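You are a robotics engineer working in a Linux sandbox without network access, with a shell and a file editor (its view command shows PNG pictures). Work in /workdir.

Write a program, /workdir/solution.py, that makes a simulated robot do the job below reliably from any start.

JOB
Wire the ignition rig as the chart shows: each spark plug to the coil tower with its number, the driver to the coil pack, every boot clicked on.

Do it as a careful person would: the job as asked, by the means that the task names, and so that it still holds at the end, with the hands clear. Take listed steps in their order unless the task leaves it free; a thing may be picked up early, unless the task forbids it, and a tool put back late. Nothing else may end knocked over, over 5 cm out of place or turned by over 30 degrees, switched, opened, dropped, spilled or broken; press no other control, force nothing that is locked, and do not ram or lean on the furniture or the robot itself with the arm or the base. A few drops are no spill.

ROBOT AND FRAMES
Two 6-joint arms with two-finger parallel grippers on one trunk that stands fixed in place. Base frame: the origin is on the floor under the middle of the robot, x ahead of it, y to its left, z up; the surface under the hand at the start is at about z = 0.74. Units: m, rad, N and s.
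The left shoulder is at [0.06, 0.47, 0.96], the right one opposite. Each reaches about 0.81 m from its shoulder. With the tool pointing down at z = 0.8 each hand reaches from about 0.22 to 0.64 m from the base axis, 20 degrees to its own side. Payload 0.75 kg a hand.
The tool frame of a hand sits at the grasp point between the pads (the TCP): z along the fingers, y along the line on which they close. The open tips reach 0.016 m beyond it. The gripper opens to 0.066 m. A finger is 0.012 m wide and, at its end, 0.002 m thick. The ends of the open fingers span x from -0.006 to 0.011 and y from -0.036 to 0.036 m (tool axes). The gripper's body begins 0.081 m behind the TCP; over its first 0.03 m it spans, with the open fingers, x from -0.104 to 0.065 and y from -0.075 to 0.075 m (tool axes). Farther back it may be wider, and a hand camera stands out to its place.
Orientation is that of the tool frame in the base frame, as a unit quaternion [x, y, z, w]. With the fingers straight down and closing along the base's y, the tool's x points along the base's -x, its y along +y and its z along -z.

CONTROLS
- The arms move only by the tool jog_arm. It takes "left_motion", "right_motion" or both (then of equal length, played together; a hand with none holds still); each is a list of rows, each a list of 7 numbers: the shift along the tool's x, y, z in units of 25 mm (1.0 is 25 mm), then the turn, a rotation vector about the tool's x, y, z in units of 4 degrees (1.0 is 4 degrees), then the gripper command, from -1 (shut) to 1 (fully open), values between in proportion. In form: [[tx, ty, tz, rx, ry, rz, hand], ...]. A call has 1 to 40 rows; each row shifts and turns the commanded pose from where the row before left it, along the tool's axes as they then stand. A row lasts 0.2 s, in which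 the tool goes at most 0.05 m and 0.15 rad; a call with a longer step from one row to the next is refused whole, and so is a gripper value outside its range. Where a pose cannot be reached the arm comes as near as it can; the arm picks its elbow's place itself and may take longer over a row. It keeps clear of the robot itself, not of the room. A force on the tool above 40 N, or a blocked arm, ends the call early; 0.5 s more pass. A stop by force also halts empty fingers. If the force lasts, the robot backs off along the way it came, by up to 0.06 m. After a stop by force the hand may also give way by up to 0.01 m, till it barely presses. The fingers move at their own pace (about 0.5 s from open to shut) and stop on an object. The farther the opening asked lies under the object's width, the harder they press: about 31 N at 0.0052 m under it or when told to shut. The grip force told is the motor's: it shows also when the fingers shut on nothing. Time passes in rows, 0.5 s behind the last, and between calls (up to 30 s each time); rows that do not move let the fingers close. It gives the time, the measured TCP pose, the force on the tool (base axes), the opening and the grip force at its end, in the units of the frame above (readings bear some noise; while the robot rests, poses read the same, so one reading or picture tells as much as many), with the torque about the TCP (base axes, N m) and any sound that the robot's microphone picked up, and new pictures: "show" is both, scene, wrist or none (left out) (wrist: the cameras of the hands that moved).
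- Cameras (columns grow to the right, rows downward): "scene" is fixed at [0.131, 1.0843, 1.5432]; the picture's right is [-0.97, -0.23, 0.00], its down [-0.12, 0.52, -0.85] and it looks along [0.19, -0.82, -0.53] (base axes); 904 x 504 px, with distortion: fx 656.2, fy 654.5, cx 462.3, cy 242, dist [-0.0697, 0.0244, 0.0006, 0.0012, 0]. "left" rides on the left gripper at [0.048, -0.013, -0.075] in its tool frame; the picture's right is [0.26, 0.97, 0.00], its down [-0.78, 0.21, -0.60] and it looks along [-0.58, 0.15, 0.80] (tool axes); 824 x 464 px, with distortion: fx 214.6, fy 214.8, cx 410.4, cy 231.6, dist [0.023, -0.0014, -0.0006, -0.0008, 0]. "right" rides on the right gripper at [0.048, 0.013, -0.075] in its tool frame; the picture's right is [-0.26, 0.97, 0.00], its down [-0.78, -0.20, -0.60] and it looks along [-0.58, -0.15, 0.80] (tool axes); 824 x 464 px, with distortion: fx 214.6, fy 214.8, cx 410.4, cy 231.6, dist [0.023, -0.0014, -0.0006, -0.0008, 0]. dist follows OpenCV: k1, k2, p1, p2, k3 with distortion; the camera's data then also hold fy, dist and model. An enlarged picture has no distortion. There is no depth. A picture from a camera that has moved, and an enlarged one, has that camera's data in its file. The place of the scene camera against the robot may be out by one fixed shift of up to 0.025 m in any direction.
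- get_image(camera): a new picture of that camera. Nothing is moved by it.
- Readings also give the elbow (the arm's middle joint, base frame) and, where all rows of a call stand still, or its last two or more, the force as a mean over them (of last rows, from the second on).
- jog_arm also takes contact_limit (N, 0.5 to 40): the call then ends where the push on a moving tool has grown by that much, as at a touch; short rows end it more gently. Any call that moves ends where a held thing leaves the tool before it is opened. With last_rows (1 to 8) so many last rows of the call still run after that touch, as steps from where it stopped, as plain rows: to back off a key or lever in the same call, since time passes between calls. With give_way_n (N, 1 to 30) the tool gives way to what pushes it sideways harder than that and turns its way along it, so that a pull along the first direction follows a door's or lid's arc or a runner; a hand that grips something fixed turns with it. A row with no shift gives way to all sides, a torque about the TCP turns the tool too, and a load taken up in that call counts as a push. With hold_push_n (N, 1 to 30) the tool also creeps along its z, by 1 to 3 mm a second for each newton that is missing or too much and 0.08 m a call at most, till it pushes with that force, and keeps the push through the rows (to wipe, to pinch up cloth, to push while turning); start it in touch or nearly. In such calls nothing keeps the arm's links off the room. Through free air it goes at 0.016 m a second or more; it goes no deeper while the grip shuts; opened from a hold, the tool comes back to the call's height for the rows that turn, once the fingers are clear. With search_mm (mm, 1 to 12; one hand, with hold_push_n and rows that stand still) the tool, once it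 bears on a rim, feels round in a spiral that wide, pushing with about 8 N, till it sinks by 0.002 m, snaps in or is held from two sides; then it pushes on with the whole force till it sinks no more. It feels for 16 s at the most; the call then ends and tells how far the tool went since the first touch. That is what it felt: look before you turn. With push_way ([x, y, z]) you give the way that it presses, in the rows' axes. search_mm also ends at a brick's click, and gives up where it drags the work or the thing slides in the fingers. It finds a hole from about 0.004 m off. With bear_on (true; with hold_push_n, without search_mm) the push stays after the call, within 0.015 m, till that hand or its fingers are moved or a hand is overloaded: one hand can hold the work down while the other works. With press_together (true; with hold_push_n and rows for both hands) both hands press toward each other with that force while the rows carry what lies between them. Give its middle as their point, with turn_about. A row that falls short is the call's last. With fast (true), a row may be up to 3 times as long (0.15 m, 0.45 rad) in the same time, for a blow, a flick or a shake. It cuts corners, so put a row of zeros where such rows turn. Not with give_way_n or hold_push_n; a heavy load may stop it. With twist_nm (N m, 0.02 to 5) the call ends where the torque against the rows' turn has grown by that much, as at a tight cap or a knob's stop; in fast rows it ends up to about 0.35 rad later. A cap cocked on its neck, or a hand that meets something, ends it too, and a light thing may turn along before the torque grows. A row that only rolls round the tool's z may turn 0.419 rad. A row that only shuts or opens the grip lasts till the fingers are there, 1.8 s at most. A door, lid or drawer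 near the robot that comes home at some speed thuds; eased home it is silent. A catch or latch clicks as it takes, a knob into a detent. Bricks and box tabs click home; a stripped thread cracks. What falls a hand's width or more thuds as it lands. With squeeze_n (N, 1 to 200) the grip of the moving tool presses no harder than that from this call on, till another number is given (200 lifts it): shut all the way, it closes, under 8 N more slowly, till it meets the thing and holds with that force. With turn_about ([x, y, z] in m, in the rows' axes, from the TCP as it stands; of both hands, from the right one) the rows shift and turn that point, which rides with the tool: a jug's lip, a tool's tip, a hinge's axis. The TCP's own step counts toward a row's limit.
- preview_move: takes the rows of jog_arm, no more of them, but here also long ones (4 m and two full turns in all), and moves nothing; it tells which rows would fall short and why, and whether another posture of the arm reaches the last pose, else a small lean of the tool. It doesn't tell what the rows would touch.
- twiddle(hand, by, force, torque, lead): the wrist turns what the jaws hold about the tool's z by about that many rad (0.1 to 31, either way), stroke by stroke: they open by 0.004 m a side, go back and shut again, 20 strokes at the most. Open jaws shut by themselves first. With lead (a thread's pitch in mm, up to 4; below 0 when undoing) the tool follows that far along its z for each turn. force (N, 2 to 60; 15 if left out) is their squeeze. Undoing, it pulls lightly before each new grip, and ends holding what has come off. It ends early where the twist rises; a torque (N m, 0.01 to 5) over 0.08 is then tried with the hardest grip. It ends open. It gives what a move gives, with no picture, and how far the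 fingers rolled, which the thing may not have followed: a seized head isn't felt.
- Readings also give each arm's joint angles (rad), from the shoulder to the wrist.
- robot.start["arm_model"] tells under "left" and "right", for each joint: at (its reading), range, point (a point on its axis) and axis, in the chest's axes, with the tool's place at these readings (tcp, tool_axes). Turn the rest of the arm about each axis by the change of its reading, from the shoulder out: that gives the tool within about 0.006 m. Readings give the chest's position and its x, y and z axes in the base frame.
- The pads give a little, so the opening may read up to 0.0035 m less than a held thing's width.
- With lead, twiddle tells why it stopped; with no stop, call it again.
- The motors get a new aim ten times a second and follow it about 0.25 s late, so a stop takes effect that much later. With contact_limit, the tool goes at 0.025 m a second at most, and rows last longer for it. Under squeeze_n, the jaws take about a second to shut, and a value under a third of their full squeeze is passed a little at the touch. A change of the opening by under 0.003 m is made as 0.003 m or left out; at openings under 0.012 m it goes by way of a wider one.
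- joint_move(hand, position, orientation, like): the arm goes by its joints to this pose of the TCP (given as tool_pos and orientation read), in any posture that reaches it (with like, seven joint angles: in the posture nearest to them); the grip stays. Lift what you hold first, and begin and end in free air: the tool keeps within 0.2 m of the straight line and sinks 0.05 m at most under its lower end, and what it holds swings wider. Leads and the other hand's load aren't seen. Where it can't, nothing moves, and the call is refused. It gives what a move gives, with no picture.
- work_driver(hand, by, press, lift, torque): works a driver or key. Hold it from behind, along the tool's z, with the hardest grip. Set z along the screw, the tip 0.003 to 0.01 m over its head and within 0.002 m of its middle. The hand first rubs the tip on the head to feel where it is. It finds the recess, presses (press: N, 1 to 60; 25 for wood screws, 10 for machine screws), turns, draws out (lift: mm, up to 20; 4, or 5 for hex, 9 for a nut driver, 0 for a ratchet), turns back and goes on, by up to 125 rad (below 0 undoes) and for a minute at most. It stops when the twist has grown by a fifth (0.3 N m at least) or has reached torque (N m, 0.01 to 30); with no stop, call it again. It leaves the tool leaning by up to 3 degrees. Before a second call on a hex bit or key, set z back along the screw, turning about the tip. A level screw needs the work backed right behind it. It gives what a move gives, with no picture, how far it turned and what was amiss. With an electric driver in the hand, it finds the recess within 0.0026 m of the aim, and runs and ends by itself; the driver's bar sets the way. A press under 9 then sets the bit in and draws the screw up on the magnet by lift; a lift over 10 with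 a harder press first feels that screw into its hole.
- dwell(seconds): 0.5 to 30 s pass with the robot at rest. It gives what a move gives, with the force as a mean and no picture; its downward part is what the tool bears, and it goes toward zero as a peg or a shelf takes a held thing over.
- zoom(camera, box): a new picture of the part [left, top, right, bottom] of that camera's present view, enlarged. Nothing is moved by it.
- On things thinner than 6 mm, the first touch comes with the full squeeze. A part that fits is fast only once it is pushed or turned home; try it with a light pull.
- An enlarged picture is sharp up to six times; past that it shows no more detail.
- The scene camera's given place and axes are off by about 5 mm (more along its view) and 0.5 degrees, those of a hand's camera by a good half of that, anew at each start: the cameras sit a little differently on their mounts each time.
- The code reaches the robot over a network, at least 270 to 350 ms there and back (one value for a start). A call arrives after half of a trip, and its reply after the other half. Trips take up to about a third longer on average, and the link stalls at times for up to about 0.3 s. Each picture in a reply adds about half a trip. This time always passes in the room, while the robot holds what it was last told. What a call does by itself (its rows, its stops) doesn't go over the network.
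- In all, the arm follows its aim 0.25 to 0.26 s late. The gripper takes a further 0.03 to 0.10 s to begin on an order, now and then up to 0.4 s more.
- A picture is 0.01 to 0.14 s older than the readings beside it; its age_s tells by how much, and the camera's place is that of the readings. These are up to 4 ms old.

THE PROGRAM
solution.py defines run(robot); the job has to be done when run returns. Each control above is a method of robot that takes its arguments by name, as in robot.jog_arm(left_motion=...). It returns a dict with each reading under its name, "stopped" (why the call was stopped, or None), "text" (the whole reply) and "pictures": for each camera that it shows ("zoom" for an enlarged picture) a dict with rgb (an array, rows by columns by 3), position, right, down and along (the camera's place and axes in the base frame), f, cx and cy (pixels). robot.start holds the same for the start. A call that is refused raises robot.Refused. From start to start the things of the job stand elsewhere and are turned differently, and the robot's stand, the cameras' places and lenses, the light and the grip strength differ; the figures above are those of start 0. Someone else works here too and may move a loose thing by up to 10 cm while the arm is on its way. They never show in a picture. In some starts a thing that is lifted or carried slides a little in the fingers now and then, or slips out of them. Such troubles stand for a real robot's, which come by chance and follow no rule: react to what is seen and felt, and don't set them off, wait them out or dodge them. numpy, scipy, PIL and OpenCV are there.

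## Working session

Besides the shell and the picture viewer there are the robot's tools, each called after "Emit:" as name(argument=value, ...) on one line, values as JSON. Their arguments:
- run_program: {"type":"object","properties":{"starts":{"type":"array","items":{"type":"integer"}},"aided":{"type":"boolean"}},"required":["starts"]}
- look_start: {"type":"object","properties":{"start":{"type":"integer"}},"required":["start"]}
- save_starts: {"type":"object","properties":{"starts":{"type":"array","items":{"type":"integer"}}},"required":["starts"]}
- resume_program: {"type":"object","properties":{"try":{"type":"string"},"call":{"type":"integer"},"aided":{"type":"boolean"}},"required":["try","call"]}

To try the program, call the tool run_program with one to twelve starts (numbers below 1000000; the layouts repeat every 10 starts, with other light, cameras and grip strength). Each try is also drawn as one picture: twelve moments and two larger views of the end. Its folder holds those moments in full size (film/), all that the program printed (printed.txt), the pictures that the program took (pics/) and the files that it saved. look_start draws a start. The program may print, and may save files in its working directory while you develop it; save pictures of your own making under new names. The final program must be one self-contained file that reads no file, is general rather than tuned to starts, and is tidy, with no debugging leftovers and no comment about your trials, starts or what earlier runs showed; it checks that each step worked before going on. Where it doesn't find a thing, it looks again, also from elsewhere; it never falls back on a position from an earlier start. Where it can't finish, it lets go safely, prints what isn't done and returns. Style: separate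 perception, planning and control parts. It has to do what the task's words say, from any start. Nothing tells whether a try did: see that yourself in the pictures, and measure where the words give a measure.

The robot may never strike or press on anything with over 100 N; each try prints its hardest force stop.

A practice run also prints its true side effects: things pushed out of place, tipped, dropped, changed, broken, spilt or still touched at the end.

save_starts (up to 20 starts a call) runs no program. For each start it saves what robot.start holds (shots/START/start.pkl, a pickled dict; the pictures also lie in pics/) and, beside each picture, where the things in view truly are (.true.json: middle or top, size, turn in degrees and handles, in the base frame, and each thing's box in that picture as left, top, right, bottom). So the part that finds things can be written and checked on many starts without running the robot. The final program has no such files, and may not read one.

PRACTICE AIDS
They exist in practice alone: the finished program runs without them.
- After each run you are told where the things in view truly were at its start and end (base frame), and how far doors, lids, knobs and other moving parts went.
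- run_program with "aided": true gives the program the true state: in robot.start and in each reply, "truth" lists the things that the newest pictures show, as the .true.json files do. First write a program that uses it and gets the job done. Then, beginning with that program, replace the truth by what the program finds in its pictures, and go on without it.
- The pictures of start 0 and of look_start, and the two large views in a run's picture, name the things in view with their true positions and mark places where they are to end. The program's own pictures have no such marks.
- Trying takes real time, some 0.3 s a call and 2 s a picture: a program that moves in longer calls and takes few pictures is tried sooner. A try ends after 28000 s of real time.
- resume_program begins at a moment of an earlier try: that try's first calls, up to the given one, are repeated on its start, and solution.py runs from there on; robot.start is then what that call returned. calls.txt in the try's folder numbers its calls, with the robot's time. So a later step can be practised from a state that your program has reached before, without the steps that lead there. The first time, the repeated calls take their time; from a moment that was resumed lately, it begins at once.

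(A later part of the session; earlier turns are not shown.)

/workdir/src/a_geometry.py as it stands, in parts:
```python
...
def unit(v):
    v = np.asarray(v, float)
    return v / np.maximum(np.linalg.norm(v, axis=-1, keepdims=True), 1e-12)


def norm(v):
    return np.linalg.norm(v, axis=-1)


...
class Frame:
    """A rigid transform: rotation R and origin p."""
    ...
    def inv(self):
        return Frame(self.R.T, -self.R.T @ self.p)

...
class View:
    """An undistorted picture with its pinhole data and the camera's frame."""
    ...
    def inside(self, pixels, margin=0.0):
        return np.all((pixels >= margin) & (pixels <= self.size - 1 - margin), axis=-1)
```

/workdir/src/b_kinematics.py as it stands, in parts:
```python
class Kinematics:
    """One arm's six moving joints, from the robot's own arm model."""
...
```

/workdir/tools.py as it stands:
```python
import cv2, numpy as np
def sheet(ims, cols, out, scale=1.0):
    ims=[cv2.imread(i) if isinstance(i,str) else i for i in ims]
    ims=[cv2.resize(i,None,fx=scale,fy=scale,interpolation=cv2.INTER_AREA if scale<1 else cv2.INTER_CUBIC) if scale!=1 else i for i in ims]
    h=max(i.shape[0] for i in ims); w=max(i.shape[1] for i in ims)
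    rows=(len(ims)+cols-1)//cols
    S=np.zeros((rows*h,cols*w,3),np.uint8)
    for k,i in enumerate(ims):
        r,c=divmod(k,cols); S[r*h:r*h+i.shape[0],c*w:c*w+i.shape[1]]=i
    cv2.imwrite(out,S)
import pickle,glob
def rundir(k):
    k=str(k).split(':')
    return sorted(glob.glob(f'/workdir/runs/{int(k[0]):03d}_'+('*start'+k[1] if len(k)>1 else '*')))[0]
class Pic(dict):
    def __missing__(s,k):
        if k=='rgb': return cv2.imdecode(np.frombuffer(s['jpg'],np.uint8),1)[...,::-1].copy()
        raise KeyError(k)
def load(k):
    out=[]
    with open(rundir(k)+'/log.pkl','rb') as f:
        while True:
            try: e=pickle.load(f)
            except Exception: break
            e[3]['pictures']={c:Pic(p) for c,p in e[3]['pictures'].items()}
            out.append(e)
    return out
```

View /workdir/view/a.png

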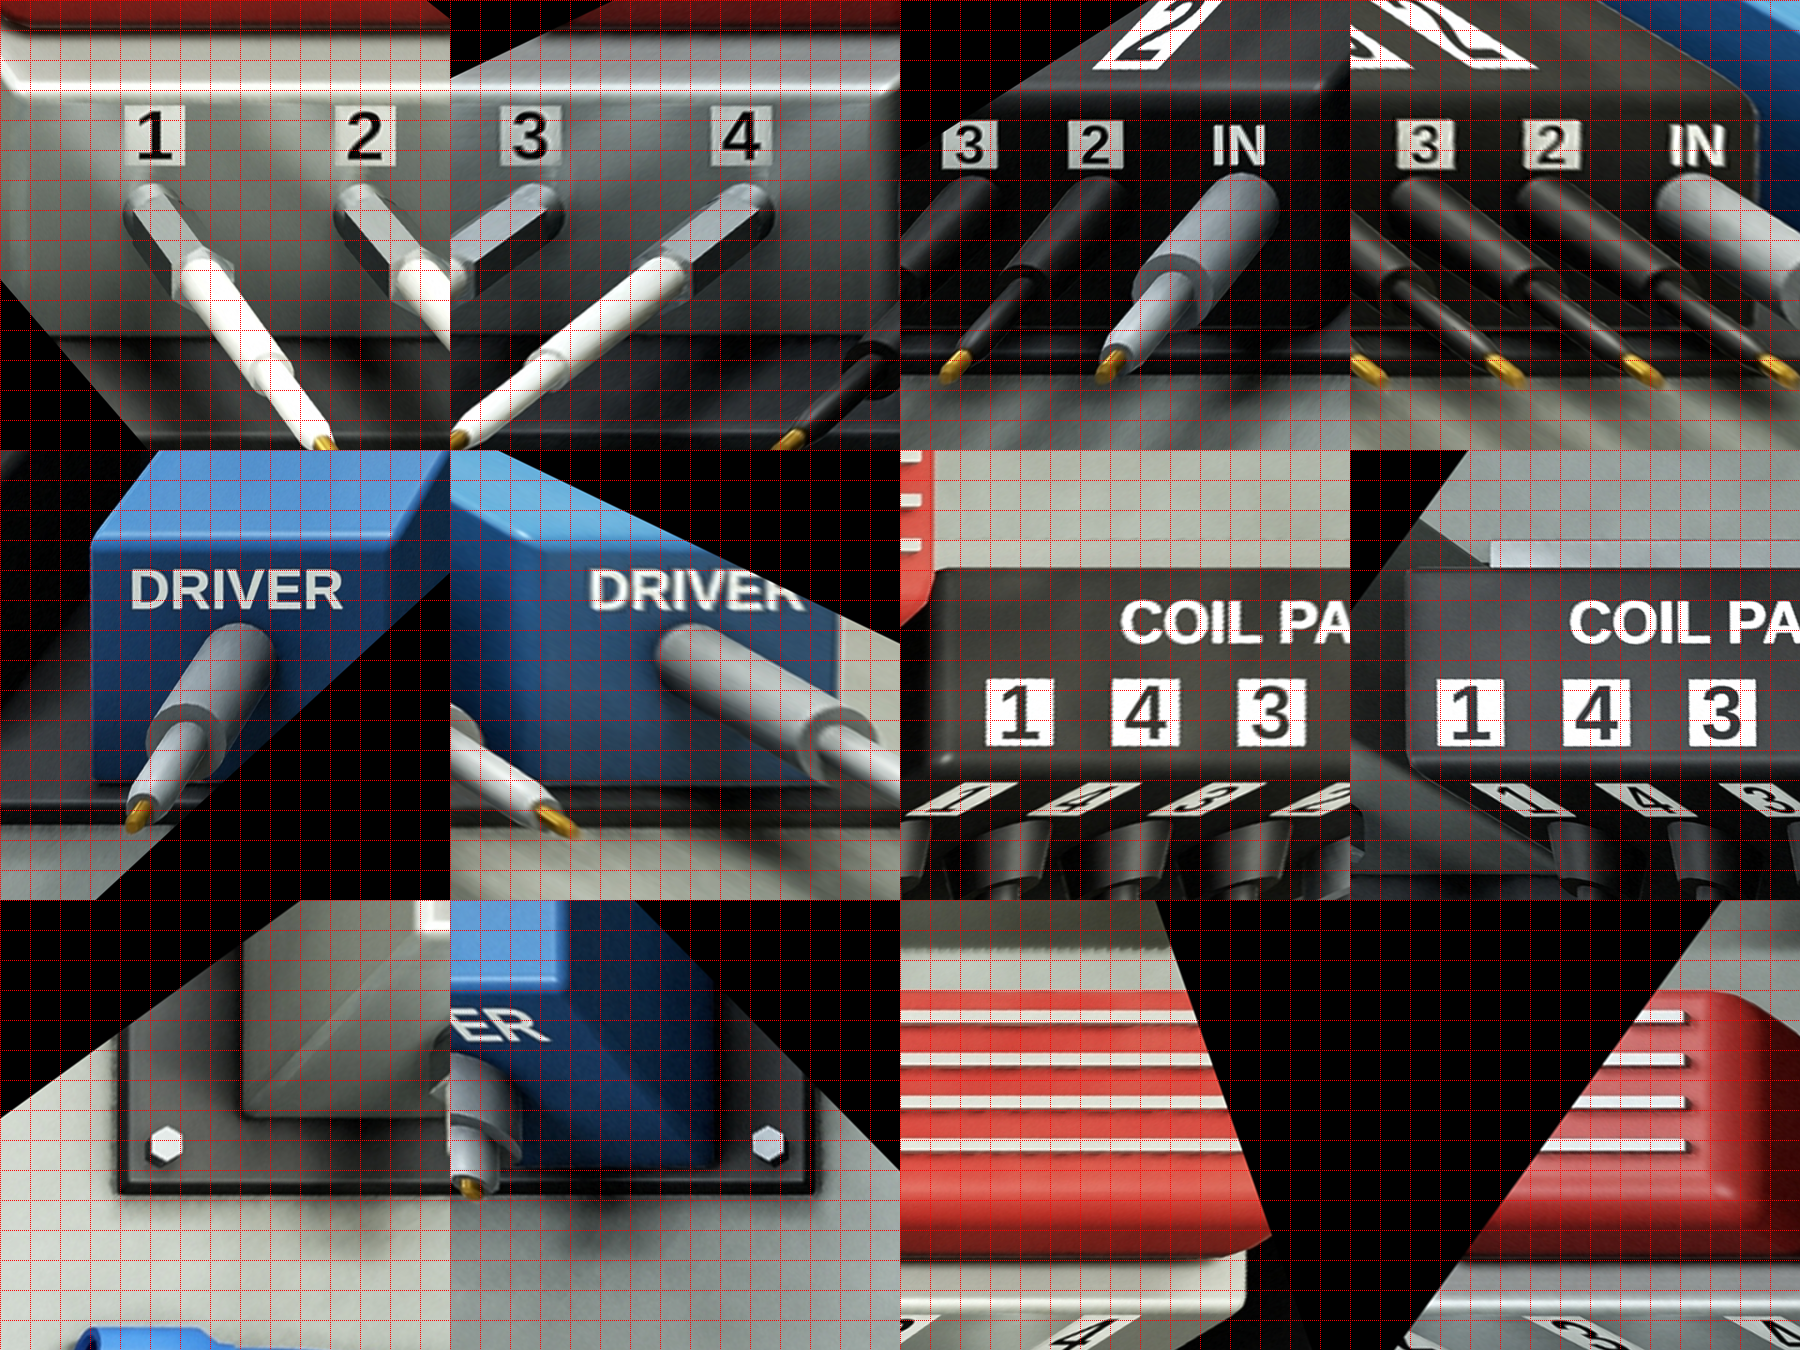

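View /workdir/view/b.jpg

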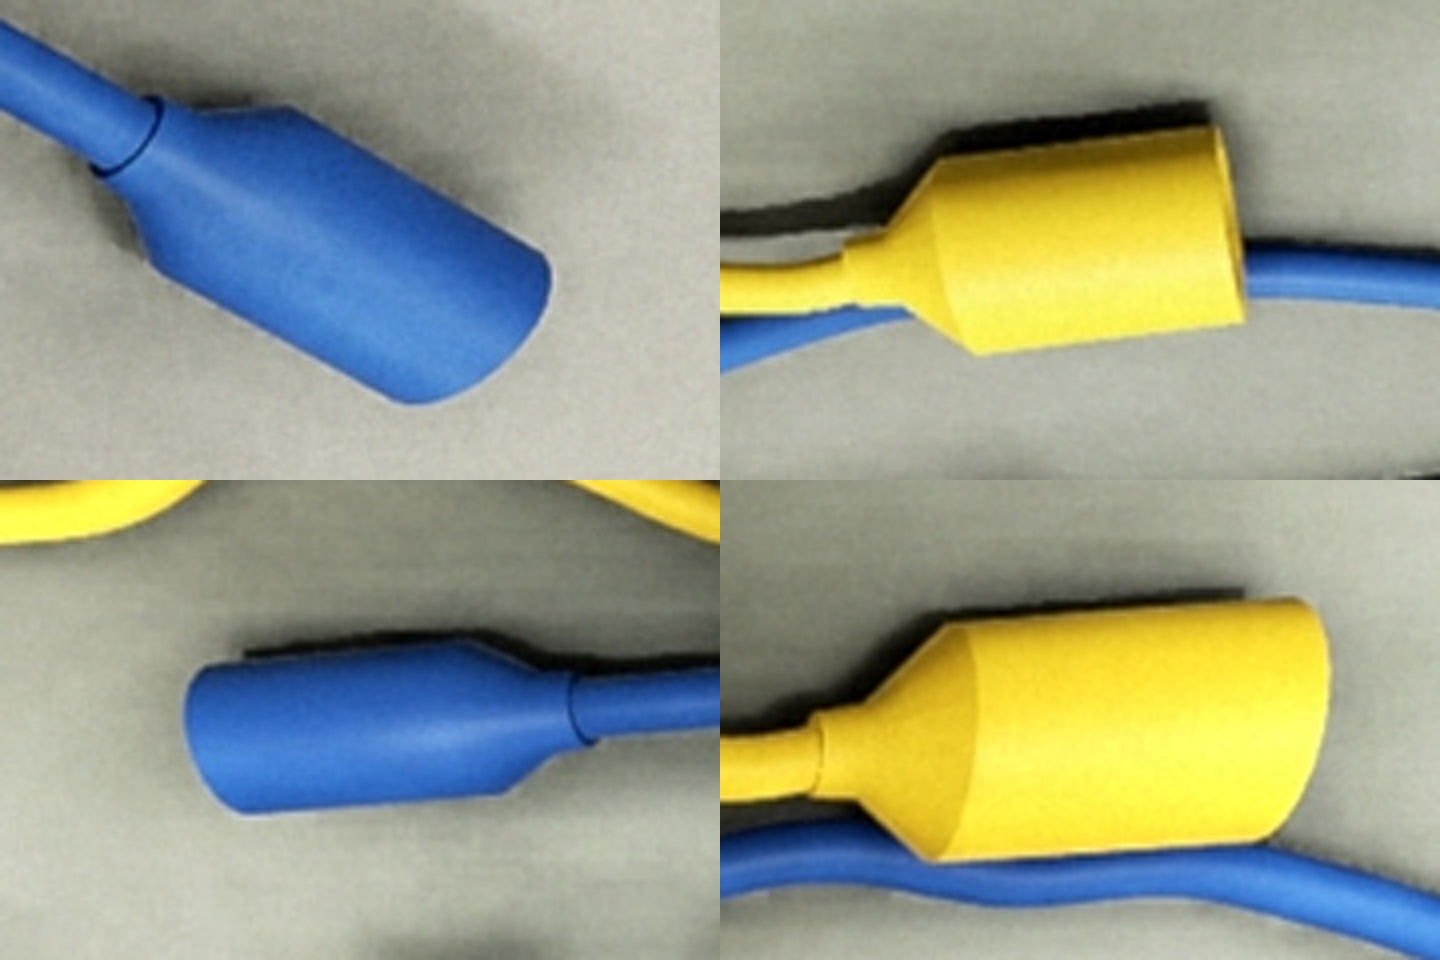

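```bash
cd /workdir
cat > src/c_models.py <<'E'


# ======================================================================================
# Shapes of the parts
# ======================================================================================
# The rig's frame has its origin at the tip of the leftmost coil tower, x along the posts
# into the rig, y to the left and z up. A boot's frame has its origin in the middle of
# the mouth and x pointing out of it.

POST_Y = np.array([0.31, 0.24, 0.17, 0.10, 0.0, -0.042, -0.084, -0.126, -0.174, -0.30])
PLUGS, TOWERS, COIL_IN, DRIVER = (0, 1, 2, 3), (4, 5, 6, 7), 8, 9
TIPS = np.outer(POST_Y, Y)
BRASS, BRASS_RADIUS = TIPS + 0.0015 * X, 0.003
STEM_LENGTH = 0.016
BENCH_Z = -0.046
ENGINE_FACE, COIL_FACE, COIL_TOP = 0.0497, 0.0337, 0.0382
LIGHT, DARK, BLUE, YELLOW = range(4)


@dataclass(frozen=True)
class LeadKind:
    name: str
    channel: int
    boot_radius: float
    neck_radius: float
    wire_radius: float
    wire_length: float

    @property
    def profile(self):
        """Radius of a boot along its x."""
        return np.array([(-BOOT_LENGTH, self.neck_radius), (-0.041, self.neck_radius),
                         (-BARREL_LENGTH, self.boot_radius), (0.0, self.boot_radius)])


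BOOT_LENGTH, BARREL_LENGTH = 0.046, 0.030
PLUG_LEAD = LeadKind("blue", BLUE, 0.0095, 0.0045, 0.0035, 0.52)
DRIVER_LEAD = LeadKind("yellow", YELLOW, 0.0115, 0.004, 0.003, 0.30)


def label_centre(post):
    return TIPS[post] + ((ENGINE_FACE, 0, 0.027) if post in PLUGS else (COIL_FACE, 0, 0.023))


def top_label_centre(post):
    return TIPS[post] + (0.052, 0, COIL_TOP)


def edge_rows(points, tangents, outward, channel):
    """Outline samples, a row each: point, tangent, way out of the bright side, channel."""
    points = np.atleast_2d(points)
    wide = lambda v: np.broadcast_to(v, points.shape)
    return np.c_[points, wide(tangents), wide(outward), np.full(len(points), channel)]


def straight_edge(start, end, outward, channel, count):
    start, end = np.asarray(start, float), np.asarray(end, float)
    share = (np.arange(count)[:, None] + 0.5) / count
    return edge_rows(start + share * (end - start), unit(end - start), outward, channel)


def rectangle_edges(centre, half_a, half_b, along_a=5, along_b=5):
    sides = [(half_a, half_b, along_b), (-half_a, half_b, along_b),
             (half_b, half_a, along_a), (-half_b, half_a, along_a)]
    return np.vstack([straight_edge(centre + out - run, centre + out + run, unit(out), LIGHT, count)
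                      for out, run, count in sides])


def flank_edges(start, end, eye, channel, count):
    """The two outline lines of a cone about x between two (x, radius) pairs."""
    slope = (end[1] - start[1]) / (end[0] - start[0])
    cosine = (start[1] + slope * (eye[0] - start[0])) / max(np.hypot(eye[1], eye[2]), 1e-9)
    if abs(cosine) > 0.98:
        return np.zeros((0, 10))
    rows = []
    for side in (1, -1):
        angle = np.arctan2(eye[2], eye[1]) + side * np.arccos(cosine)
        out = np.cos(angle) * Y + np.sin(angle) * Z
        rows.append(straight_edge(start[0] * X + start[1] * out, end[0] * X + end[1] * out,
                                  unit(out - slope * X), channel, count))
    return np.vstack(rows)


def flat_rig_edges():
    rows = [rectangle_edges(label_centre(p), 0.010 * Y, 0.010 * Z) for p in PLUGS]
    rows += [rectangle_edges(label_centre(p), 0.009 * Y, 0.008 * Z) for p in TOWERS]
    rows += [rectangle_edges(top_label_centre(p), 0.011 * X, 0.011 * Y) for p in TOWERS]
    for post, y, z in ((COIL_IN, 0.0069, 0.0226), (DRIVER, 0.0062, 0.0249)):  # the letters I
        rows.append(rectangle_edges(TIPS[post] + (COIL_FACE, y, z), 0.0014 * Y, 0.0066 * Z, 1, 4))
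    for post, y, z, out in ((COIL_IN, 0.0031, 0.0226, Y), (COIL_IN, -0.0083, 0.0226, -Y),
                            (DRIVER, 0.0349, 0.0249, Y), (DRIVER, 0.0212, 0.0249, Y),
                            (DRIVER, -0.0104, 0.0249, Y), (DRIVER, -0.0231, 0.0249, Y)):
        middle = TIPS[post] + (COIL_FACE, y, z)  # upright strokes of the other letters
        rows.append(straight_edge(middle - 0.006 * Z, middle + 0.006 * Z, out, LIGHT, 4))
    rows.append(straight_edge((0.030, -0.37, BENCH_Z), (0.030, 0.38, BENCH_Z), -X, DARK, 40))
    return np.vstack(rows)


FLAT_RIG_EDGES = flat_rig_edges()


def rig_outline(eye):
    rows = [FLAT_RIG_EDGES]
    for posts, parts in ((PLUGS, ((0.007, 0.014, 0.005), (0.017, 0.035, 0.007))),
                         ((COIL_IN, DRIVER), ((0.007, 0.014, 0.007), (0.017, 0.033, 0.013)))):
        for post, (near, far, radius) in itertools.product(posts, parts):
            flanks = flank_edges((near, radius), (far, radius), eye - TIPS[post], LIGHT,
                                 round((far - near) / 0.003))
            flanks[:, :3] += TIPS[post]
            rows.append(flanks)
    return np.vstack(rows)


def boot_outline(kind, eye):
    """The silhouette of a boot, without what its own wire covers."""
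    profile = kind.profile
    rows = [flank_edges(a, b, eye, kind.channel, round((b[0] - a[0]) / 0.002))
            for a, b in zip(profile[:-1], profile[1:])]
    angles = np.linspace(0, 2 * np.pi, 48, endpoint=False)
    out = np.outer(np.cos(angles), Y) + np.outer(np.sin(angles), Z)
    for x, way in ((0.0, X), (-BARREL_LENGTH, -X)):
        points, tangents = x * X + kind.boot_radius * out, np.cross(X, out)
        normals = unit(np.cross(tangents, points - eye))
        normals *= np.sign(np.sum(normals * (out + way), axis=1))[:, None]
        rows.append(edge_rows(points, tangents, normals, kind.channel)[normals @ way > 0])
    rows = np.vstack(rows)
    beside = rows[:, :3] + 0.0002 * rows[:, 6:9]
    ray = beside[:, None] + unit(beside - eye)[:, None] * np.linspace(-0.04, 0.04, 41)[:, None]
    radius = np.interp(ray[..., 0], profile[:, 0], profile[:, 1], left=kind.wire_radius, right=0.0)
    return rows[~(norm(ray[..., 1:]) < radius).any(axis=1)]
E
cat > src/d_fitting.py <<'E'


# ======================================================================================
# Perception: fitting known shapes to a picture
# ======================================================================================


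def sample(image, pixels):
    """Bilinear values of an image at pixels of any shape."""
    flat = np.asarray(pixels, np.float32).reshape(-1, 2)
    grid = np.zeros((-(-len(flat) // 1024) * 1024 + 1024, 2), np.float32)
    grid[:len(flat)] = flat
    values = cv2.remap(image, grid.reshape(-1, 1024, 2), None, cv2.INTER_LINEAR)
    return values.reshape(-1, *image.shape[2:])[:len(flat)].reshape(np.shape(pixels)[:-1] + image.shape[2:])


class Colours:
    """The colour channels of a view in which the parts stand out."""

    def __init__(self, view):
        self.view = view
        self.r, self.g, self.b = cv2.split(cv2.GaussianBlur(view.rgb.astype(np.float32), (0, 0), 0.9))
        self.light = (self.r + self.g + self.b) / 3
        self.gradients = {}

    def gradient(self, channel):
        if channel not in self.gradients:
            plane = {LIGHT: self.light, DARK: -self.light, BLUE: np.maximum(self.b - self.r, 0),
                     YELLOW: np.maximum(np.minimum(self.r, self.g) - self.b, 0)}[channel]
            self.gradients[channel] = np.dstack([cv2.Scharr(plane, cv2.CV_32F, 1, 0),
                                                 cv2.Scharr(plane, cv2.CV_32F, 0, 1)]) / 32
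        return self.gradients[channel]

    def mask(self, channel):
        r, g, b = self.r, self.g, self.b
        if channel == BLUE:
            return (b - r > 0.36 * b + 6) & (b - g > 0.2 * b + 2)
        return (g - b > 0.38 * g + 6) & (g > 0.68 * r) & (r > 0.8 * g)

    def brass_spots(self):
        """Middles and radii of the small round brass-coloured spots."""
        mask = ((self.r - self.b > 0.45 * self.r + 5) & (self.g > 0.5 * self.r)
                & (self.g < 1.05 * self.r) & (self.r > 28))
        mask = cv2.morphologyEx(mask.astype(np.uint8), cv2.MORPH_CLOSE, np.ones((3, 3)))
        spots = []
        for contour in cv2.findContours(mask, cv2.RETR_EXTERNAL, cv2.CHAIN_APPROX_SIMPLE)[0]:
            hull = cv2.convexHull(contour)
            moments, radius = cv2.moments(hull), cv2.minEnclosingCircle(hull)[1]
            if moments["m00"] > max(6.0, 0.55 * np.pi * radius ** 2):
                spots.append([moments["m10"] / moments["m00"], moments["m01"] / moments["m00"],
                              np.sqrt(moments["m00"] / np.pi) + 0.4])
        spots = np.array(spots).reshape(-1, 3)
        return spots[self.view.inside(spots[:, :2], spots[:, 2:] + 1)]

    def edge_offsets(self, pixels, normals, channels, reach):
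        """How far along each normal the matching edge lies; nan where there is none."""
        span = int(np.ceil(reach.max())) + 1
        steps = np.arange(-span, span + 1.0)
        lines = pixels[:, None] + normals[:, None] * steps[:, None]
        fall, across = np.zeros((2, *lines.shape[:2]))
        for channel in np.unique(channels):
            chosen = channels == channel
            side = normals[chosen, None] @ [[0, 1], [-1, 0]]
            slope = sum(sample(self.gradient(channel), lines[chosen] + k * side) for k in (-1.5, 0, 1.5)) / 3
            fall[chosen] = -np.sum(slope * normals[chosen, None], axis=2)
            across[chosen] = np.abs(np.sum(slope * side, axis=2))
        peak = (fall >= np.roll(fall, 1, 1)) & (fall > np.roll(fall, -1, 1)) & (across < 0.45 * fall)
        peak &= (fall > 1.5 + 0.025 * sample(self.light, lines)) & (np.abs(steps) <= reach[:, None])
        peak &= self.view.inside(lines, 3)
        merit = peak * np.sqrt(np.abs(fall)) * np.exp(-0.7 * (steps / reach[:, None]) ** 2)
        row, best = np.arange(len(pixels)), merit.argmax(axis=1).clip(1, len(steps) - 2)
        before, at, after = (fall[row, best + k] for k in (-1, 0, 1))
        fine = 0.5 * (before - after) / np.minimum(before - 2 * at + after, -1e-6)
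        return np.where(merit.max(axis=1) > 0, steps[best] + fine, np.nan)


@dataclass
class Fit:
    x: np.ndarray            # the fitted numbers
    information: np.ndarray  # what the picture alone says about them
    pull: np.ndarray         # information @ x of the picture alone
    outline: np.ndarray      # the outline samples in view
    matched: np.ndarray      # which of them lie on an edge
    spots: int               # how many point marks agree
    surprise: float          # squared distance from the expected, in sigmas


def pixel_slopes(view, placing, x, points):
    """Pixels of model points and their derivatives by the fitted numbers."""
    pixels = view.pixels(placing(x)(points))
    moved = [view.pixels(placing(x + 1e-5 * step)(points)) for step in np.eye(len(x))]
    return pixels, (np.stack(moved, axis=-1) - pixels[..., None]) / 1e-5


def fit_shape(colours, placing, outline_of, x, spread, reaches, marks=None):
    """Fit a shape's outline to the picture's edges.

    placing(x) is the shape's frame in the camera's, with x expected at zero within the
    covariance spread. Edges are sought within each of the reaches (metres) in turn.
    marks are model points with the pixels at which they were seen.
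    """
    view, prior = colours.view, np.linalg.inv(spread)
    mark_points, mark_pixels = marks if marks is not None else (np.zeros((0, 3)), np.zeros((0, 2)))
    for reach in reaches:
        place = placing(x)
        outline = outline_of(place)
        local = place(outline[:, :3])
        outline = outline[view.inside(view.pixels(local), 3) & (local[:, 2] > 0.02)]
        if len(outline) < 6:
            return None
        points = outline[:, :3]
        pixels, scale = view.pixels(place(points)), view.f / place(points)[:, 2]
        normals = unit(view.pixels(place(points + 1e-4 * outline[:, 3:6])) - pixels) @ [[0, 1], [-1, 0]]
        outward = view.pixels(place(points + 1e-4 * outline[:, 6:9])) - pixels
        normals *= np.where(np.sum(normals * outward, axis=1) < 0, -1, 1)[:, None]
        window = np.maximum(reach * scale, 2.5)
        offsets = colours.edge_offsets(pixels, normals, outline[:, 9].astype(int), window)
        found = np.isfinite(offsets)
        targets = pixels + normals * np.nan_to_num(offsets)[:, None]
        noise = np.hypot(0.6, 0.00015 * scale)
        mark_noise = np.hypot(0.5, 0.0002 * view.f / place(mark_points)[:, 2])
        for softness in (1.0, 0.6, 0.35, 0.25):
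            now, slopes = pixel_slopes(view, placing, x, np.vstack([points, mark_points]))
            miss = np.sum((targets - now[:len(points)]) * normals, axis=1)
            mark_miss = mark_pixels - now[len(points):]
            weight = found / (1 + (miss / np.maximum(softness * window, noise)) ** 2) ** 2 / noise ** 2
            mark_weight = 1 / (1 + (norm(mark_miss) / (12 * softness * mark_noise)) ** 2) / mark_noise ** 2
            rows = np.vstack([np.einsum("ni,nij->nj", normals, slopes[:len(points)]),
                              slopes[len(points):].reshape(-1, len(x))])
            weighted = rows.T * np.r_[weight, np.repeat(mark_weight, 2)]
            information = weighted @ rows
            pull = weighted @ np.r_[miss, mark_miss.ravel()] + information @ x
            x = np.linalg.solve(information + prior, pull)
    return Fit(x, information, pull, outline, found & (np.abs(miss) < 1.6 * noise),
               int(np.sum(norm(mark_miss) < 4 * mark_noise)), float(x @ prior @ x))


def pair_brass_tips(colours, placing, spread):
    """The likeliest ways to pair brass spots with posts, each with its fitted numbers."""
    view, spots, zero = colours.view, colours.brass_spots(), np.zeros(len(spread))
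    expected, slopes = pixel_slopes(view, placing, zero, BRASS)
    depth = placing(zero)(BRASS)[:, 2]
    radius = BRASS_RADIUS * view.f / np.maximum(depth, 0.02)
    fitting = (np.abs(np.log(spots[:, 2] / (radius[:, None] + 0.3))) < 0.4) & (depth[:, None] > 0.03)
    noise = np.eye(2) * (1.5 + 0.35 * radius[:, None, None]) ** 2

    def grow(first):
        x, cover, pairs, merit, free = zero, spread, [], 0.0, fitting.copy()
        while free.any():
            miss = spots[:, :2] - (expected + slopes @ x)[:, None]
            inverse = np.linalg.inv(slopes @ cover @ slopes.transpose(0, 2, 1) + noise)
            cost = np.where(free, np.einsum("psi,pij,psj->ps", miss, inverse, miss), np.inf)
            post, spot = np.unravel_index(cost.argmin(), cost.shape) if pairs else first
            if cost[post, spot] > 14:
                break
            gain = cover @ slopes[post].T @ inverse[post]
            x, cover = x + gain @ miss[post, spot], cover - gain @ slopes[post] @ cover
            pairs.append((int(post), int(spot)))
            merit += 14 - cost[post, spot]
            free[post], free[:, spot] = False, False
        return tuple(sorted(pairs)), (merit, x)

    ways = dict(grow(first) for first in zip(*np.nonzero(fitting)))
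    best = sorted((pairs for pairs in ways if pairs), key=lambda pairs: -ways[pairs][0])[:4]
    return [(ways[pairs][1], (BRASS[[p for p, _ in pairs]], spots[[s for _, s in pairs], :2]))
            for pairs in best]


def fit_rig(colours, placing, spread):
    """Find the rig near where placing expects it; None unless the picture bears it out."""
    outline_of = lambda place: rig_outline(place.inv().p)
    starts = pair_brass_tips(colours, placing, spread) + [(np.zeros(len(spread)), None)]
    fits = [fit_shape(colours, placing, outline_of, x, spread, (0.005, 0.003, 0.0015, 0.0007), marks)
            for x, marks in starts]
    merit = lambda fit: fit.matched.sum() + 6 * fit.spots - fit.surprise
    best = max((fit for fit in fits if fit), key=merit, default=None)
    return best if best and merit(best) >= 20 else None


def fit_boot(colours, kind, expected, spread, hidden=None, reaches=(0.004, 0.002, 0.001, 0.0006)):
    """Refine a boot's frame (in the view's outer axes); gives it with the fit."""
    to_camera = colours.view.frame.inv()

    def outline_of(place):
        outline = boot_outline(kind, place.inv().p)
        if hidden is not None:
            outline = outline[sample(hidden, colours.view.pixels(place(outline[:, :3]))) == 0]
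        return outline

    placing = lambda x: to_camera @ expected.moved(x[:3], x[3:])
    fit = fit_shape(colours, placing, outline_of, np.zeros(6), spread, reaches)
    return (expected.moved(fit.x[:3], fit.x[3:]), fit) if fit else (None, None)
E
cat >> tools.py <<'E'
np.set_printoptions(precision=2,suppress=True,linewidth=200)
def lib(g):
    import os
    for f in sorted(glob.glob('/workdir/src/*.py')): exec(compile(open(f).read(),f,'exec'),g)
def draw_fit(view,place,fit,im=None):
    im=view.rgb[...,::-1].copy() if im is None else im
    if fit:
        for p,m in zip(view.pixels(place(fit.outline[:,:3])),fit.matched): cv2.circle(im,(int(p[0]*8),int(p[1]*8)),12,(0,255,0) if m else (0,0,255),-1,cv2.LINE_AA,3)
    return im
E
cat > t5.py <<'E'
from tools import *; import time
lib(globals())
rig=Frame(np.eye(3),[.52,-.01,.786]); ims=[]; D={}
for run in('3:2','3:12'):
  A=load(run); D[run]=[]
  for n,name,kw,r in A:
    if name=='jog_arm': last=r
    if name=='zoom' and kw['camera']!='scene':
        h=kw['camera']; v=View(r['pictures']['zoom']); tool=Frame(Rotation.from_quat(last[h+'_orientation']).as_matrix(),last[h+'_tool_pos'])
        mount=tool.inv()@View(last['pictures'][h]).frame; tool=v.frame@mount.inv()
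        placing=lambda x:(tool.moved(x[:3],x[3:])@mount).inv()@rig
        t=time.time(); fit=fit_rig(Colours(v),placing,np.diag([.015]*3+[.06]*3)**2); t=time.time()-t
        if fit:
            print(n,h,tool.p,fit.x[:3]*1e3,np.degrees(fit.x[3:]),'tool',np.degrees(tool.R.T@fit.x[3:]),fit.matched.sum(),len(fit.matched),fit.spots,'%.2f'%t)
            D[run].append((h,np.array(last[h+'_joint angles'])[Kinematics.MOVING],tool.R,tool.p,fit.x,fit.information))
        else: print(n,h,None)
        if run=='3:2' and n in(21,29,54,70): ims.append(draw_fit(v,placing(fit.x),fit))
sheet(ims,2,'view/a.jpg'); pickle.dump(D,open('view/D.pkl','wb'))
E
python3 t5.py
```

```text
21 left [0.4  0.18 1.  ] [14.2  -2.95 -6.94] [-4.88 -0.41  8.06] tool [ 4.86 -0.46 -8.06] 177 243 6 0.11
23 left [0.48 0.18 0.96] [16.71 -0.27 -6.59] [-7.02 -0.09  7.55] tool [ 4.01 -0.17 -9.49] 151 159 3 0.07
25 left [0.42 0.18 0.87] [ 15.08   0.97 -11.16] [-7.85 -0.09  8.05] tool [  2.93   0.03 -10.85] 94 165 3 0.08
27 left [0.45 0.22 0.85] [ 15.53   2.89 -11.56] [-8.24 -1.72  7.65] tool [  3.23  -1.81 -10.76] 78 148 2 0.08
29 left NoneTraceback (most recent call last):
  File "/workdir/t5.py", line 17, in <module>
    if run=='3:2' and n in(21,29,54,70): ims.append(draw_fit(v,placing(fit.x),fit))
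                                                                       ^^^^^
AttributeError: 'NoneType' object has no attribute 'x'
```

View /workdir/view/a.jpg

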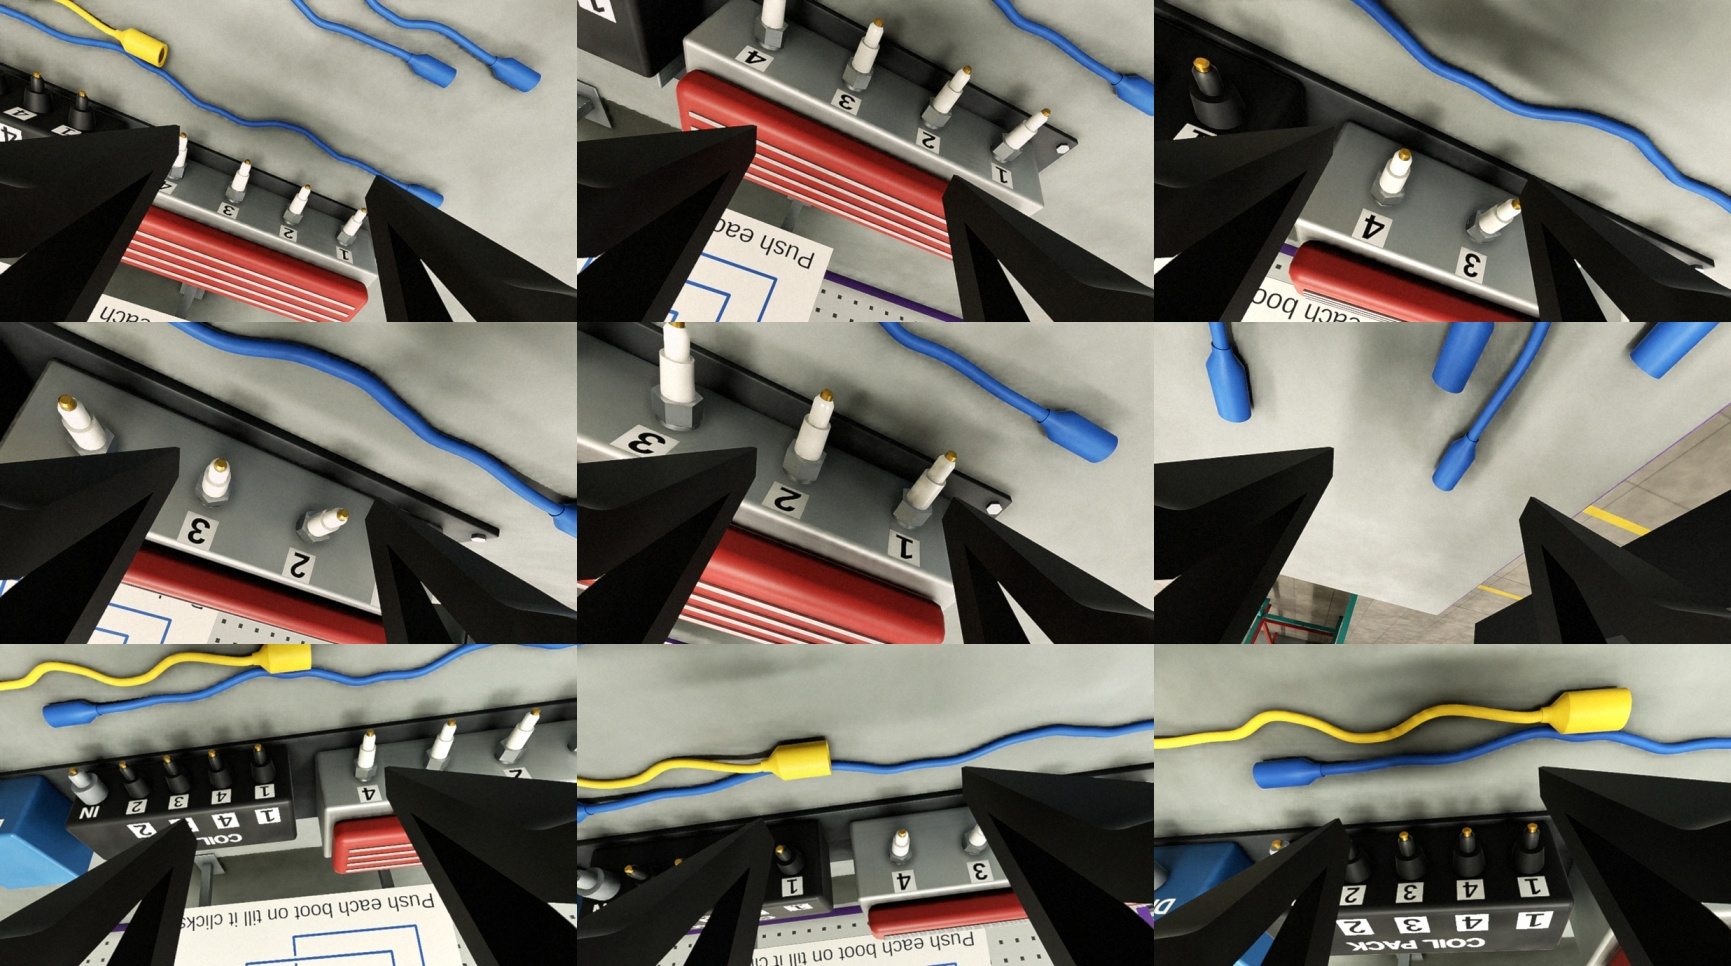

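```bash
cd /workdir; python3 - <<'E'
s=open('src/d_fitting.py').read()
old=s[s.index("    ways = dict(grow"):s.index("def fit_rig")]
new='''    def settle(pairs):
        points, pixels = BRASS[[p for p, _ in pairs]], spots[[s for _, s in pairs], :2]
        x, prior = ways[pairs][1], np.linalg.inv(spread)
        for _ in range(4):
            now, rows = pixel_slopes(view, placing, x, points)
            rows = rows.reshape(-1, len(x))
            x = x + np.linalg.solve(rows.T @ rows + prior, rows.T @ (pixels - now).ravel() - prior @ x)
        return x, (points, pixels)

    ways = dict(grow(first) for first in zip(*np.nonzero(fitting)))
    best = sorted((pairs for pairs in ways if pairs), key=lambda pairs: -ways[pairs][0])
    return [settle(pairs) for pairs in best[:5]]


'''
open('src/d_fitting.py','w').write(s.replace(old,new))
s=open('t5.py').read().replace("[.06]*3","[.09]*3").replace("if run=='3:2' and n","if fit and run=='3:2' and n")
open('t5.py','w').write(s)
E
python3 t5.py
```

```text
21 left [0.4  0.18 1.  ] [14.2  -2.95 -6.94] [-4.87 -0.41  8.06] tool [ 4.86 -0.46 -8.06] 177 243 6 0.13
23 left [0.48 0.18 0.96] [16.71 -0.27 -6.59] [-7.02 -0.09  7.55] tool [ 4.01 -0.17 -9.49] 151 159 3 0.11
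25 left [0.42 0.18 0.87] [ 15.09   0.96 -11.15] [-7.85 -0.08  8.05] tool [  2.92   0.03 -10.85] 94 165 3 0.11
27 left [0.45 0.22 0.85] [ 16.33   2.45 -10.71] [-8.22 -0.98  8.03] tool [  3.01  -1.08 -11.07] 71 147 2 0.11
29 left None
31 left [0.45 0.18 0.83] [ 12.93   7.14 -17.75] [-8.26 -1.45  6.69] tool [  1.21  -1.35 -10.57] 62 161 2 0.11
33 left [0.45 0.18 0.85] [22.39  4.24 -2.07] [-7.54  1.88  8.35] tool [  2.59  -0.89 -11.07] 101 146 2 0.11
35 left [0.45 0.23 0.87] [22.49  4.52 -4.37] [-6.66 -1.29  9.06] tool [  1.14  -4.51 -10.32] 102 200 4 0.11
37 left [0.46 0.18 0.88] [ 13.6   -0.71 -11.72] [-7.15 -1.57  7.56] tool [ 3.34  1.54 -9.86] 115 140 2 0.08
39 left [0.49 0.26 0.87] [19.89  0.53 -5.44] [-5.65 -1.47  9.03] tool [ 4.14 -1.41 -9.82] 113 121 2 0.11
41 left [0.4  0.05 0.9 ] [ 11.46  -0.29 -15.16] [-7.21 -0.31  7.07] tool [ 2.7  -0.3  -9.73] 122 310 5 0.11
43 left [0.33 0.28 0.86] [ 10.61   8.41 -13.64] [-7.13  3.3   7.65] tool [ -0.33   3.32 -10.45] 75 149 2 0.09
45 left None
47 left [0.44 0.25 0.92] [20.62 -7.22 -4.3 ] [-4.32 -0.47  9.08] tool [ 0.47  4.33 -9.08] 44 68 2 0.05
49 left [0.3 0.3 0.9] [ 15.01  -0.87 -18.12] [-7.2  -2.43  8.75] tool [ -0.02  -5.67 -10.1 ] 112 367 3 0.11
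52 right [0.31 0.   1.01] [ 25.38  -0.7  -18.66] [-3.05 -4.11 -2.04] tool [ 3.68 -3.6   1.97] 192 394 6 0.11
54 right [0.39 0.02 0.97] [ 26.45  -1.51 -13.39] [-2.08 -4.09 -1.39] tool [ 3.03 -3.7   0.32] 268 334 8 0.11
56 right [0.33 0.   0.88] [34.84  1.15 -4.7 ] [-1.37 -1.98 -0.24] tool [ 1.57 -1.74 -0.58] 155 340 5 0.11
58 right [0.35 0.06 0.85] [33.34  0.29 -6.15] [-1.41 -2.38 -0.42] tool [ 1.73 -2.13 -0.55] 117 359 4 0.11
60 right [ 0.37 -0.07  0.84] [33.9   1.89 -5.01] [-1.64 -1.31  0.34] tool [ 1.42 -1.04 -1.18] 157 289 4 0.11
62 right [0.36 0.01 0.85] [ 1.74 13.51 10.26] [-2.77 -1.91 -5.62] tool [ 6.13 -1.47  1.76] 44 338 3 0.12
64 right [0.37 0.01 0.86] [-7.17 15.79 12.08] [-5.34  0.07 -7.23] tool [ 8.12 -1.52  3.55] 31 353 3 0.11
66 right [ 0.37 -0.04  0.87] [ 30.57  -0.79 -11.16] [-2.17 -1.08  0.5 ] tool [ 1.97  0.52 -1.42] 164 333 6 0.11
68 right [0.37 0.01 0.89] [34.59 -0.99 -4.02] [-1.72 -2.22 -0.92] tool [ 1.33 -2.62  0.36] 202 304 5 0.11
70 right [ 0.42 -0.06  0.88] [ 29.34  -1.47 -14.29] [-3.05 -3.83 -0.67] tool [ 3.68 -3.3   0.12] 153 261 4 0.11
72 right [0.29 0.11 0.91] [ 26.74  -1.56 -18.96] [-0.96 -6.21 -1.42] tool [ 2.36 -5.99  0.25] 111 369 6 0.11
74 right [ 0.26 -0.11  0.86] [36.41  7.18  0.34] [ 0.22 -2.34  1.02] tool [-0.61 -2.37 -0.79] 235 375 7 0.11
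76 right None
78 right [ 0.38 -0.18  0.93] [ 28.04  -2.48 -12.72] [-3.79 -2.4  -0.26] tool [-1.76 -4.13  0.22] 37 84 2 0.06
80 right [ 0.25 -0.25  0.91] [34.05 -0.85 -8.53] [-2.08 -0.31  0.94] tool [ 1.09  1.06 -1.73] 254 416 5 0.11
21 left [0.4  0.18 1.  ] [19.58 -6.4  -5.8 ] [-5.04 -0.21  7.58] tool [ 5.08 -0.19 -7.56] 158 248 2 0.11
23 left [0.48 0.18 0.96] [21.56 -4.04 -3.68] [-7.11  0.15  7.12] tool [ 4.22  0.04 -9.13] 140 145 3 0.07
25 left [0.42 0.18 0.87] [18.92 -2.43 -8.68] [-7.91 -0.3   7.47] tool [  3.26  -0.17 -10.38] 103 163 3 0.11
27 left [0.45 0.23 0.85] [19.56 -1.15 -8.06] [-8.15 -1.57  7.25] tool [  3.36  -1.62 -10.38] 83 141 2 0.12
29 left [0.45 0.1  0.85] [19.01 -2.06 -8.52] [-7.78 -0.83  6.9 ] tool [ 3.27 -0.81 -9.88] 85 197 3 0.10
31 left [0.45 0.18 0.83] [ 16.07   3.2  -13.45] [-8.18 -1.07  6.21] tool [  1.51  -0.93 -10.17] 65 160 2 0.11
33 left None
35 left [0.46 0.23 0.87] [24.7  -0.7  -1.63] [-6.64 -1.06  8.61] tool [ 1.4  -4.25 -9.97] 104 197 4 0.11
37 left [0.46 0.18 0.88] [19.3  -2.51 -8.86] [-7.16 -1.28  7.14] tool [ 3.42  1.85 -9.42] 115 139 3 0.07
39 left [0.5  0.26 0.87] [24.96 -3.52 -3.57] [-5.72 -1.09  8.57] tool [ 4.34 -1.04 -9.35] 112 117 2 0.07
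41 left [0.41 0.06 0.9 ] [ 15.22  -2.56 -13.04] [-7.6  -0.56  6.28] tool [ 3.48 -0.5  -9.23] 129 305 4 0.10
43 left [0.33 0.28 0.86] [-17.23 -21.31  10.48] [-0.57 -0.38 -1.81] tool [ 1.67 -0.4   0.88] 18 187 1 0.09
45 left None
47 left [0.45 0.25 0.92] [24.73 -2.15 -4.25] [-4.45 -0.59  8.76] tool [ 0.61  4.42 -8.77] 37 63 2 0.04
49 left [0.3 0.3 0.9] [24.58 -2.21 -0.55] [-7.12  1.49  7.96] tool [  2.06  -2.26 -10.34] 109 368 3 0.10
52 right [0.32 0.   1.01] [ 21.62  -1.73 -14.81] [-3.05 -4.   -1.9 ] tool [ 3.64 -3.52  1.83] 199 392 6 0.10
54 right [0.39 0.02 0.97] [ 22.07  -1.66 -10.93] [-2.2  -3.88 -1.39] tool [ 3.07 -3.51  0.28] 287 333 8 0.11
56 right [0.33 0.   0.88] [29.39  0.02 -4.42] [-1.49 -2.19 -0.09] tool [ 1.62 -1.94 -0.78] 152 340 5 0.10
58 right [0.36 0.06 0.85] [28.05 -0.57 -5.35] [-1.48 -2.46 -0.39] tool [ 1.76 -2.22 -0.6 ] 109 345 4 0.10
60 right [ 0.38 -0.07  0.84] [29.42  0.61 -4.15] [-1.74 -1.39  0.41] tool [ 1.48 -1.12 -1.29] 171 287 3 0.10
62 right [0.37 0.01 0.85] [-3.29 13.73 10.18] [-3.13 -2.14 -5.8 ] tool [ 6.52 -1.69  1.65] 39 349 3 0.11
64 right [0.37 0.01 0.86] [26.05  0.59 -9.  ] [-1.87 -1.21  0.59] tool [ 1.34 -0.68 -1.75] 146 287 3 0.10
66 right [ 0.38 -0.04  0.87] [26.61 -2.99 -9.63] [-2.27 -1.15  0.57] tool [ 2.04  0.52 -1.53] 162 333 6 0.11
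68 right [0.37 0.01 0.89] [29.33  0.24 -3.65] [-1.85 -2.49 -0.94] tool [ 1.36 -2.92  0.36] 190 300 5 0.10
70 right [ 0.42 -0.06  0.87] [ 25.33  -1.85 -11.07] [-3.09 -3.63 -0.53] tool [ 3.64 -3.12 -0.05] 158 261 4 0.10
72 right [0.3  0.11 0.91] [ 21.61  -2.78 -18.11] [-1.03 -6.24 -1.37] tool [ 2.36 -6.02  0.15] 110 369 8 0.11
74 right [ 0.26 -0.11  0.86] [30.67  5.32 -1.56] [ 0.02 -2.7   1.2 ] tool [-0.58 -2.68 -1.1 ] 258 375 6 0.10
76 right None
78 right [ 0.39 -0.18  0.93] [26.81  1.15 -8.86] [-3.91 -2.33 -0.27] tool [-1.7  -4.22  0.22] 38 84 2 0.06
80 right [ 0.25 -0.25  0.91] [29.96 -3.16 -5.57] [-2.18  0.07  0.93] tool [ 0.96  1.41 -1.64] 238 416 5 0.11
```

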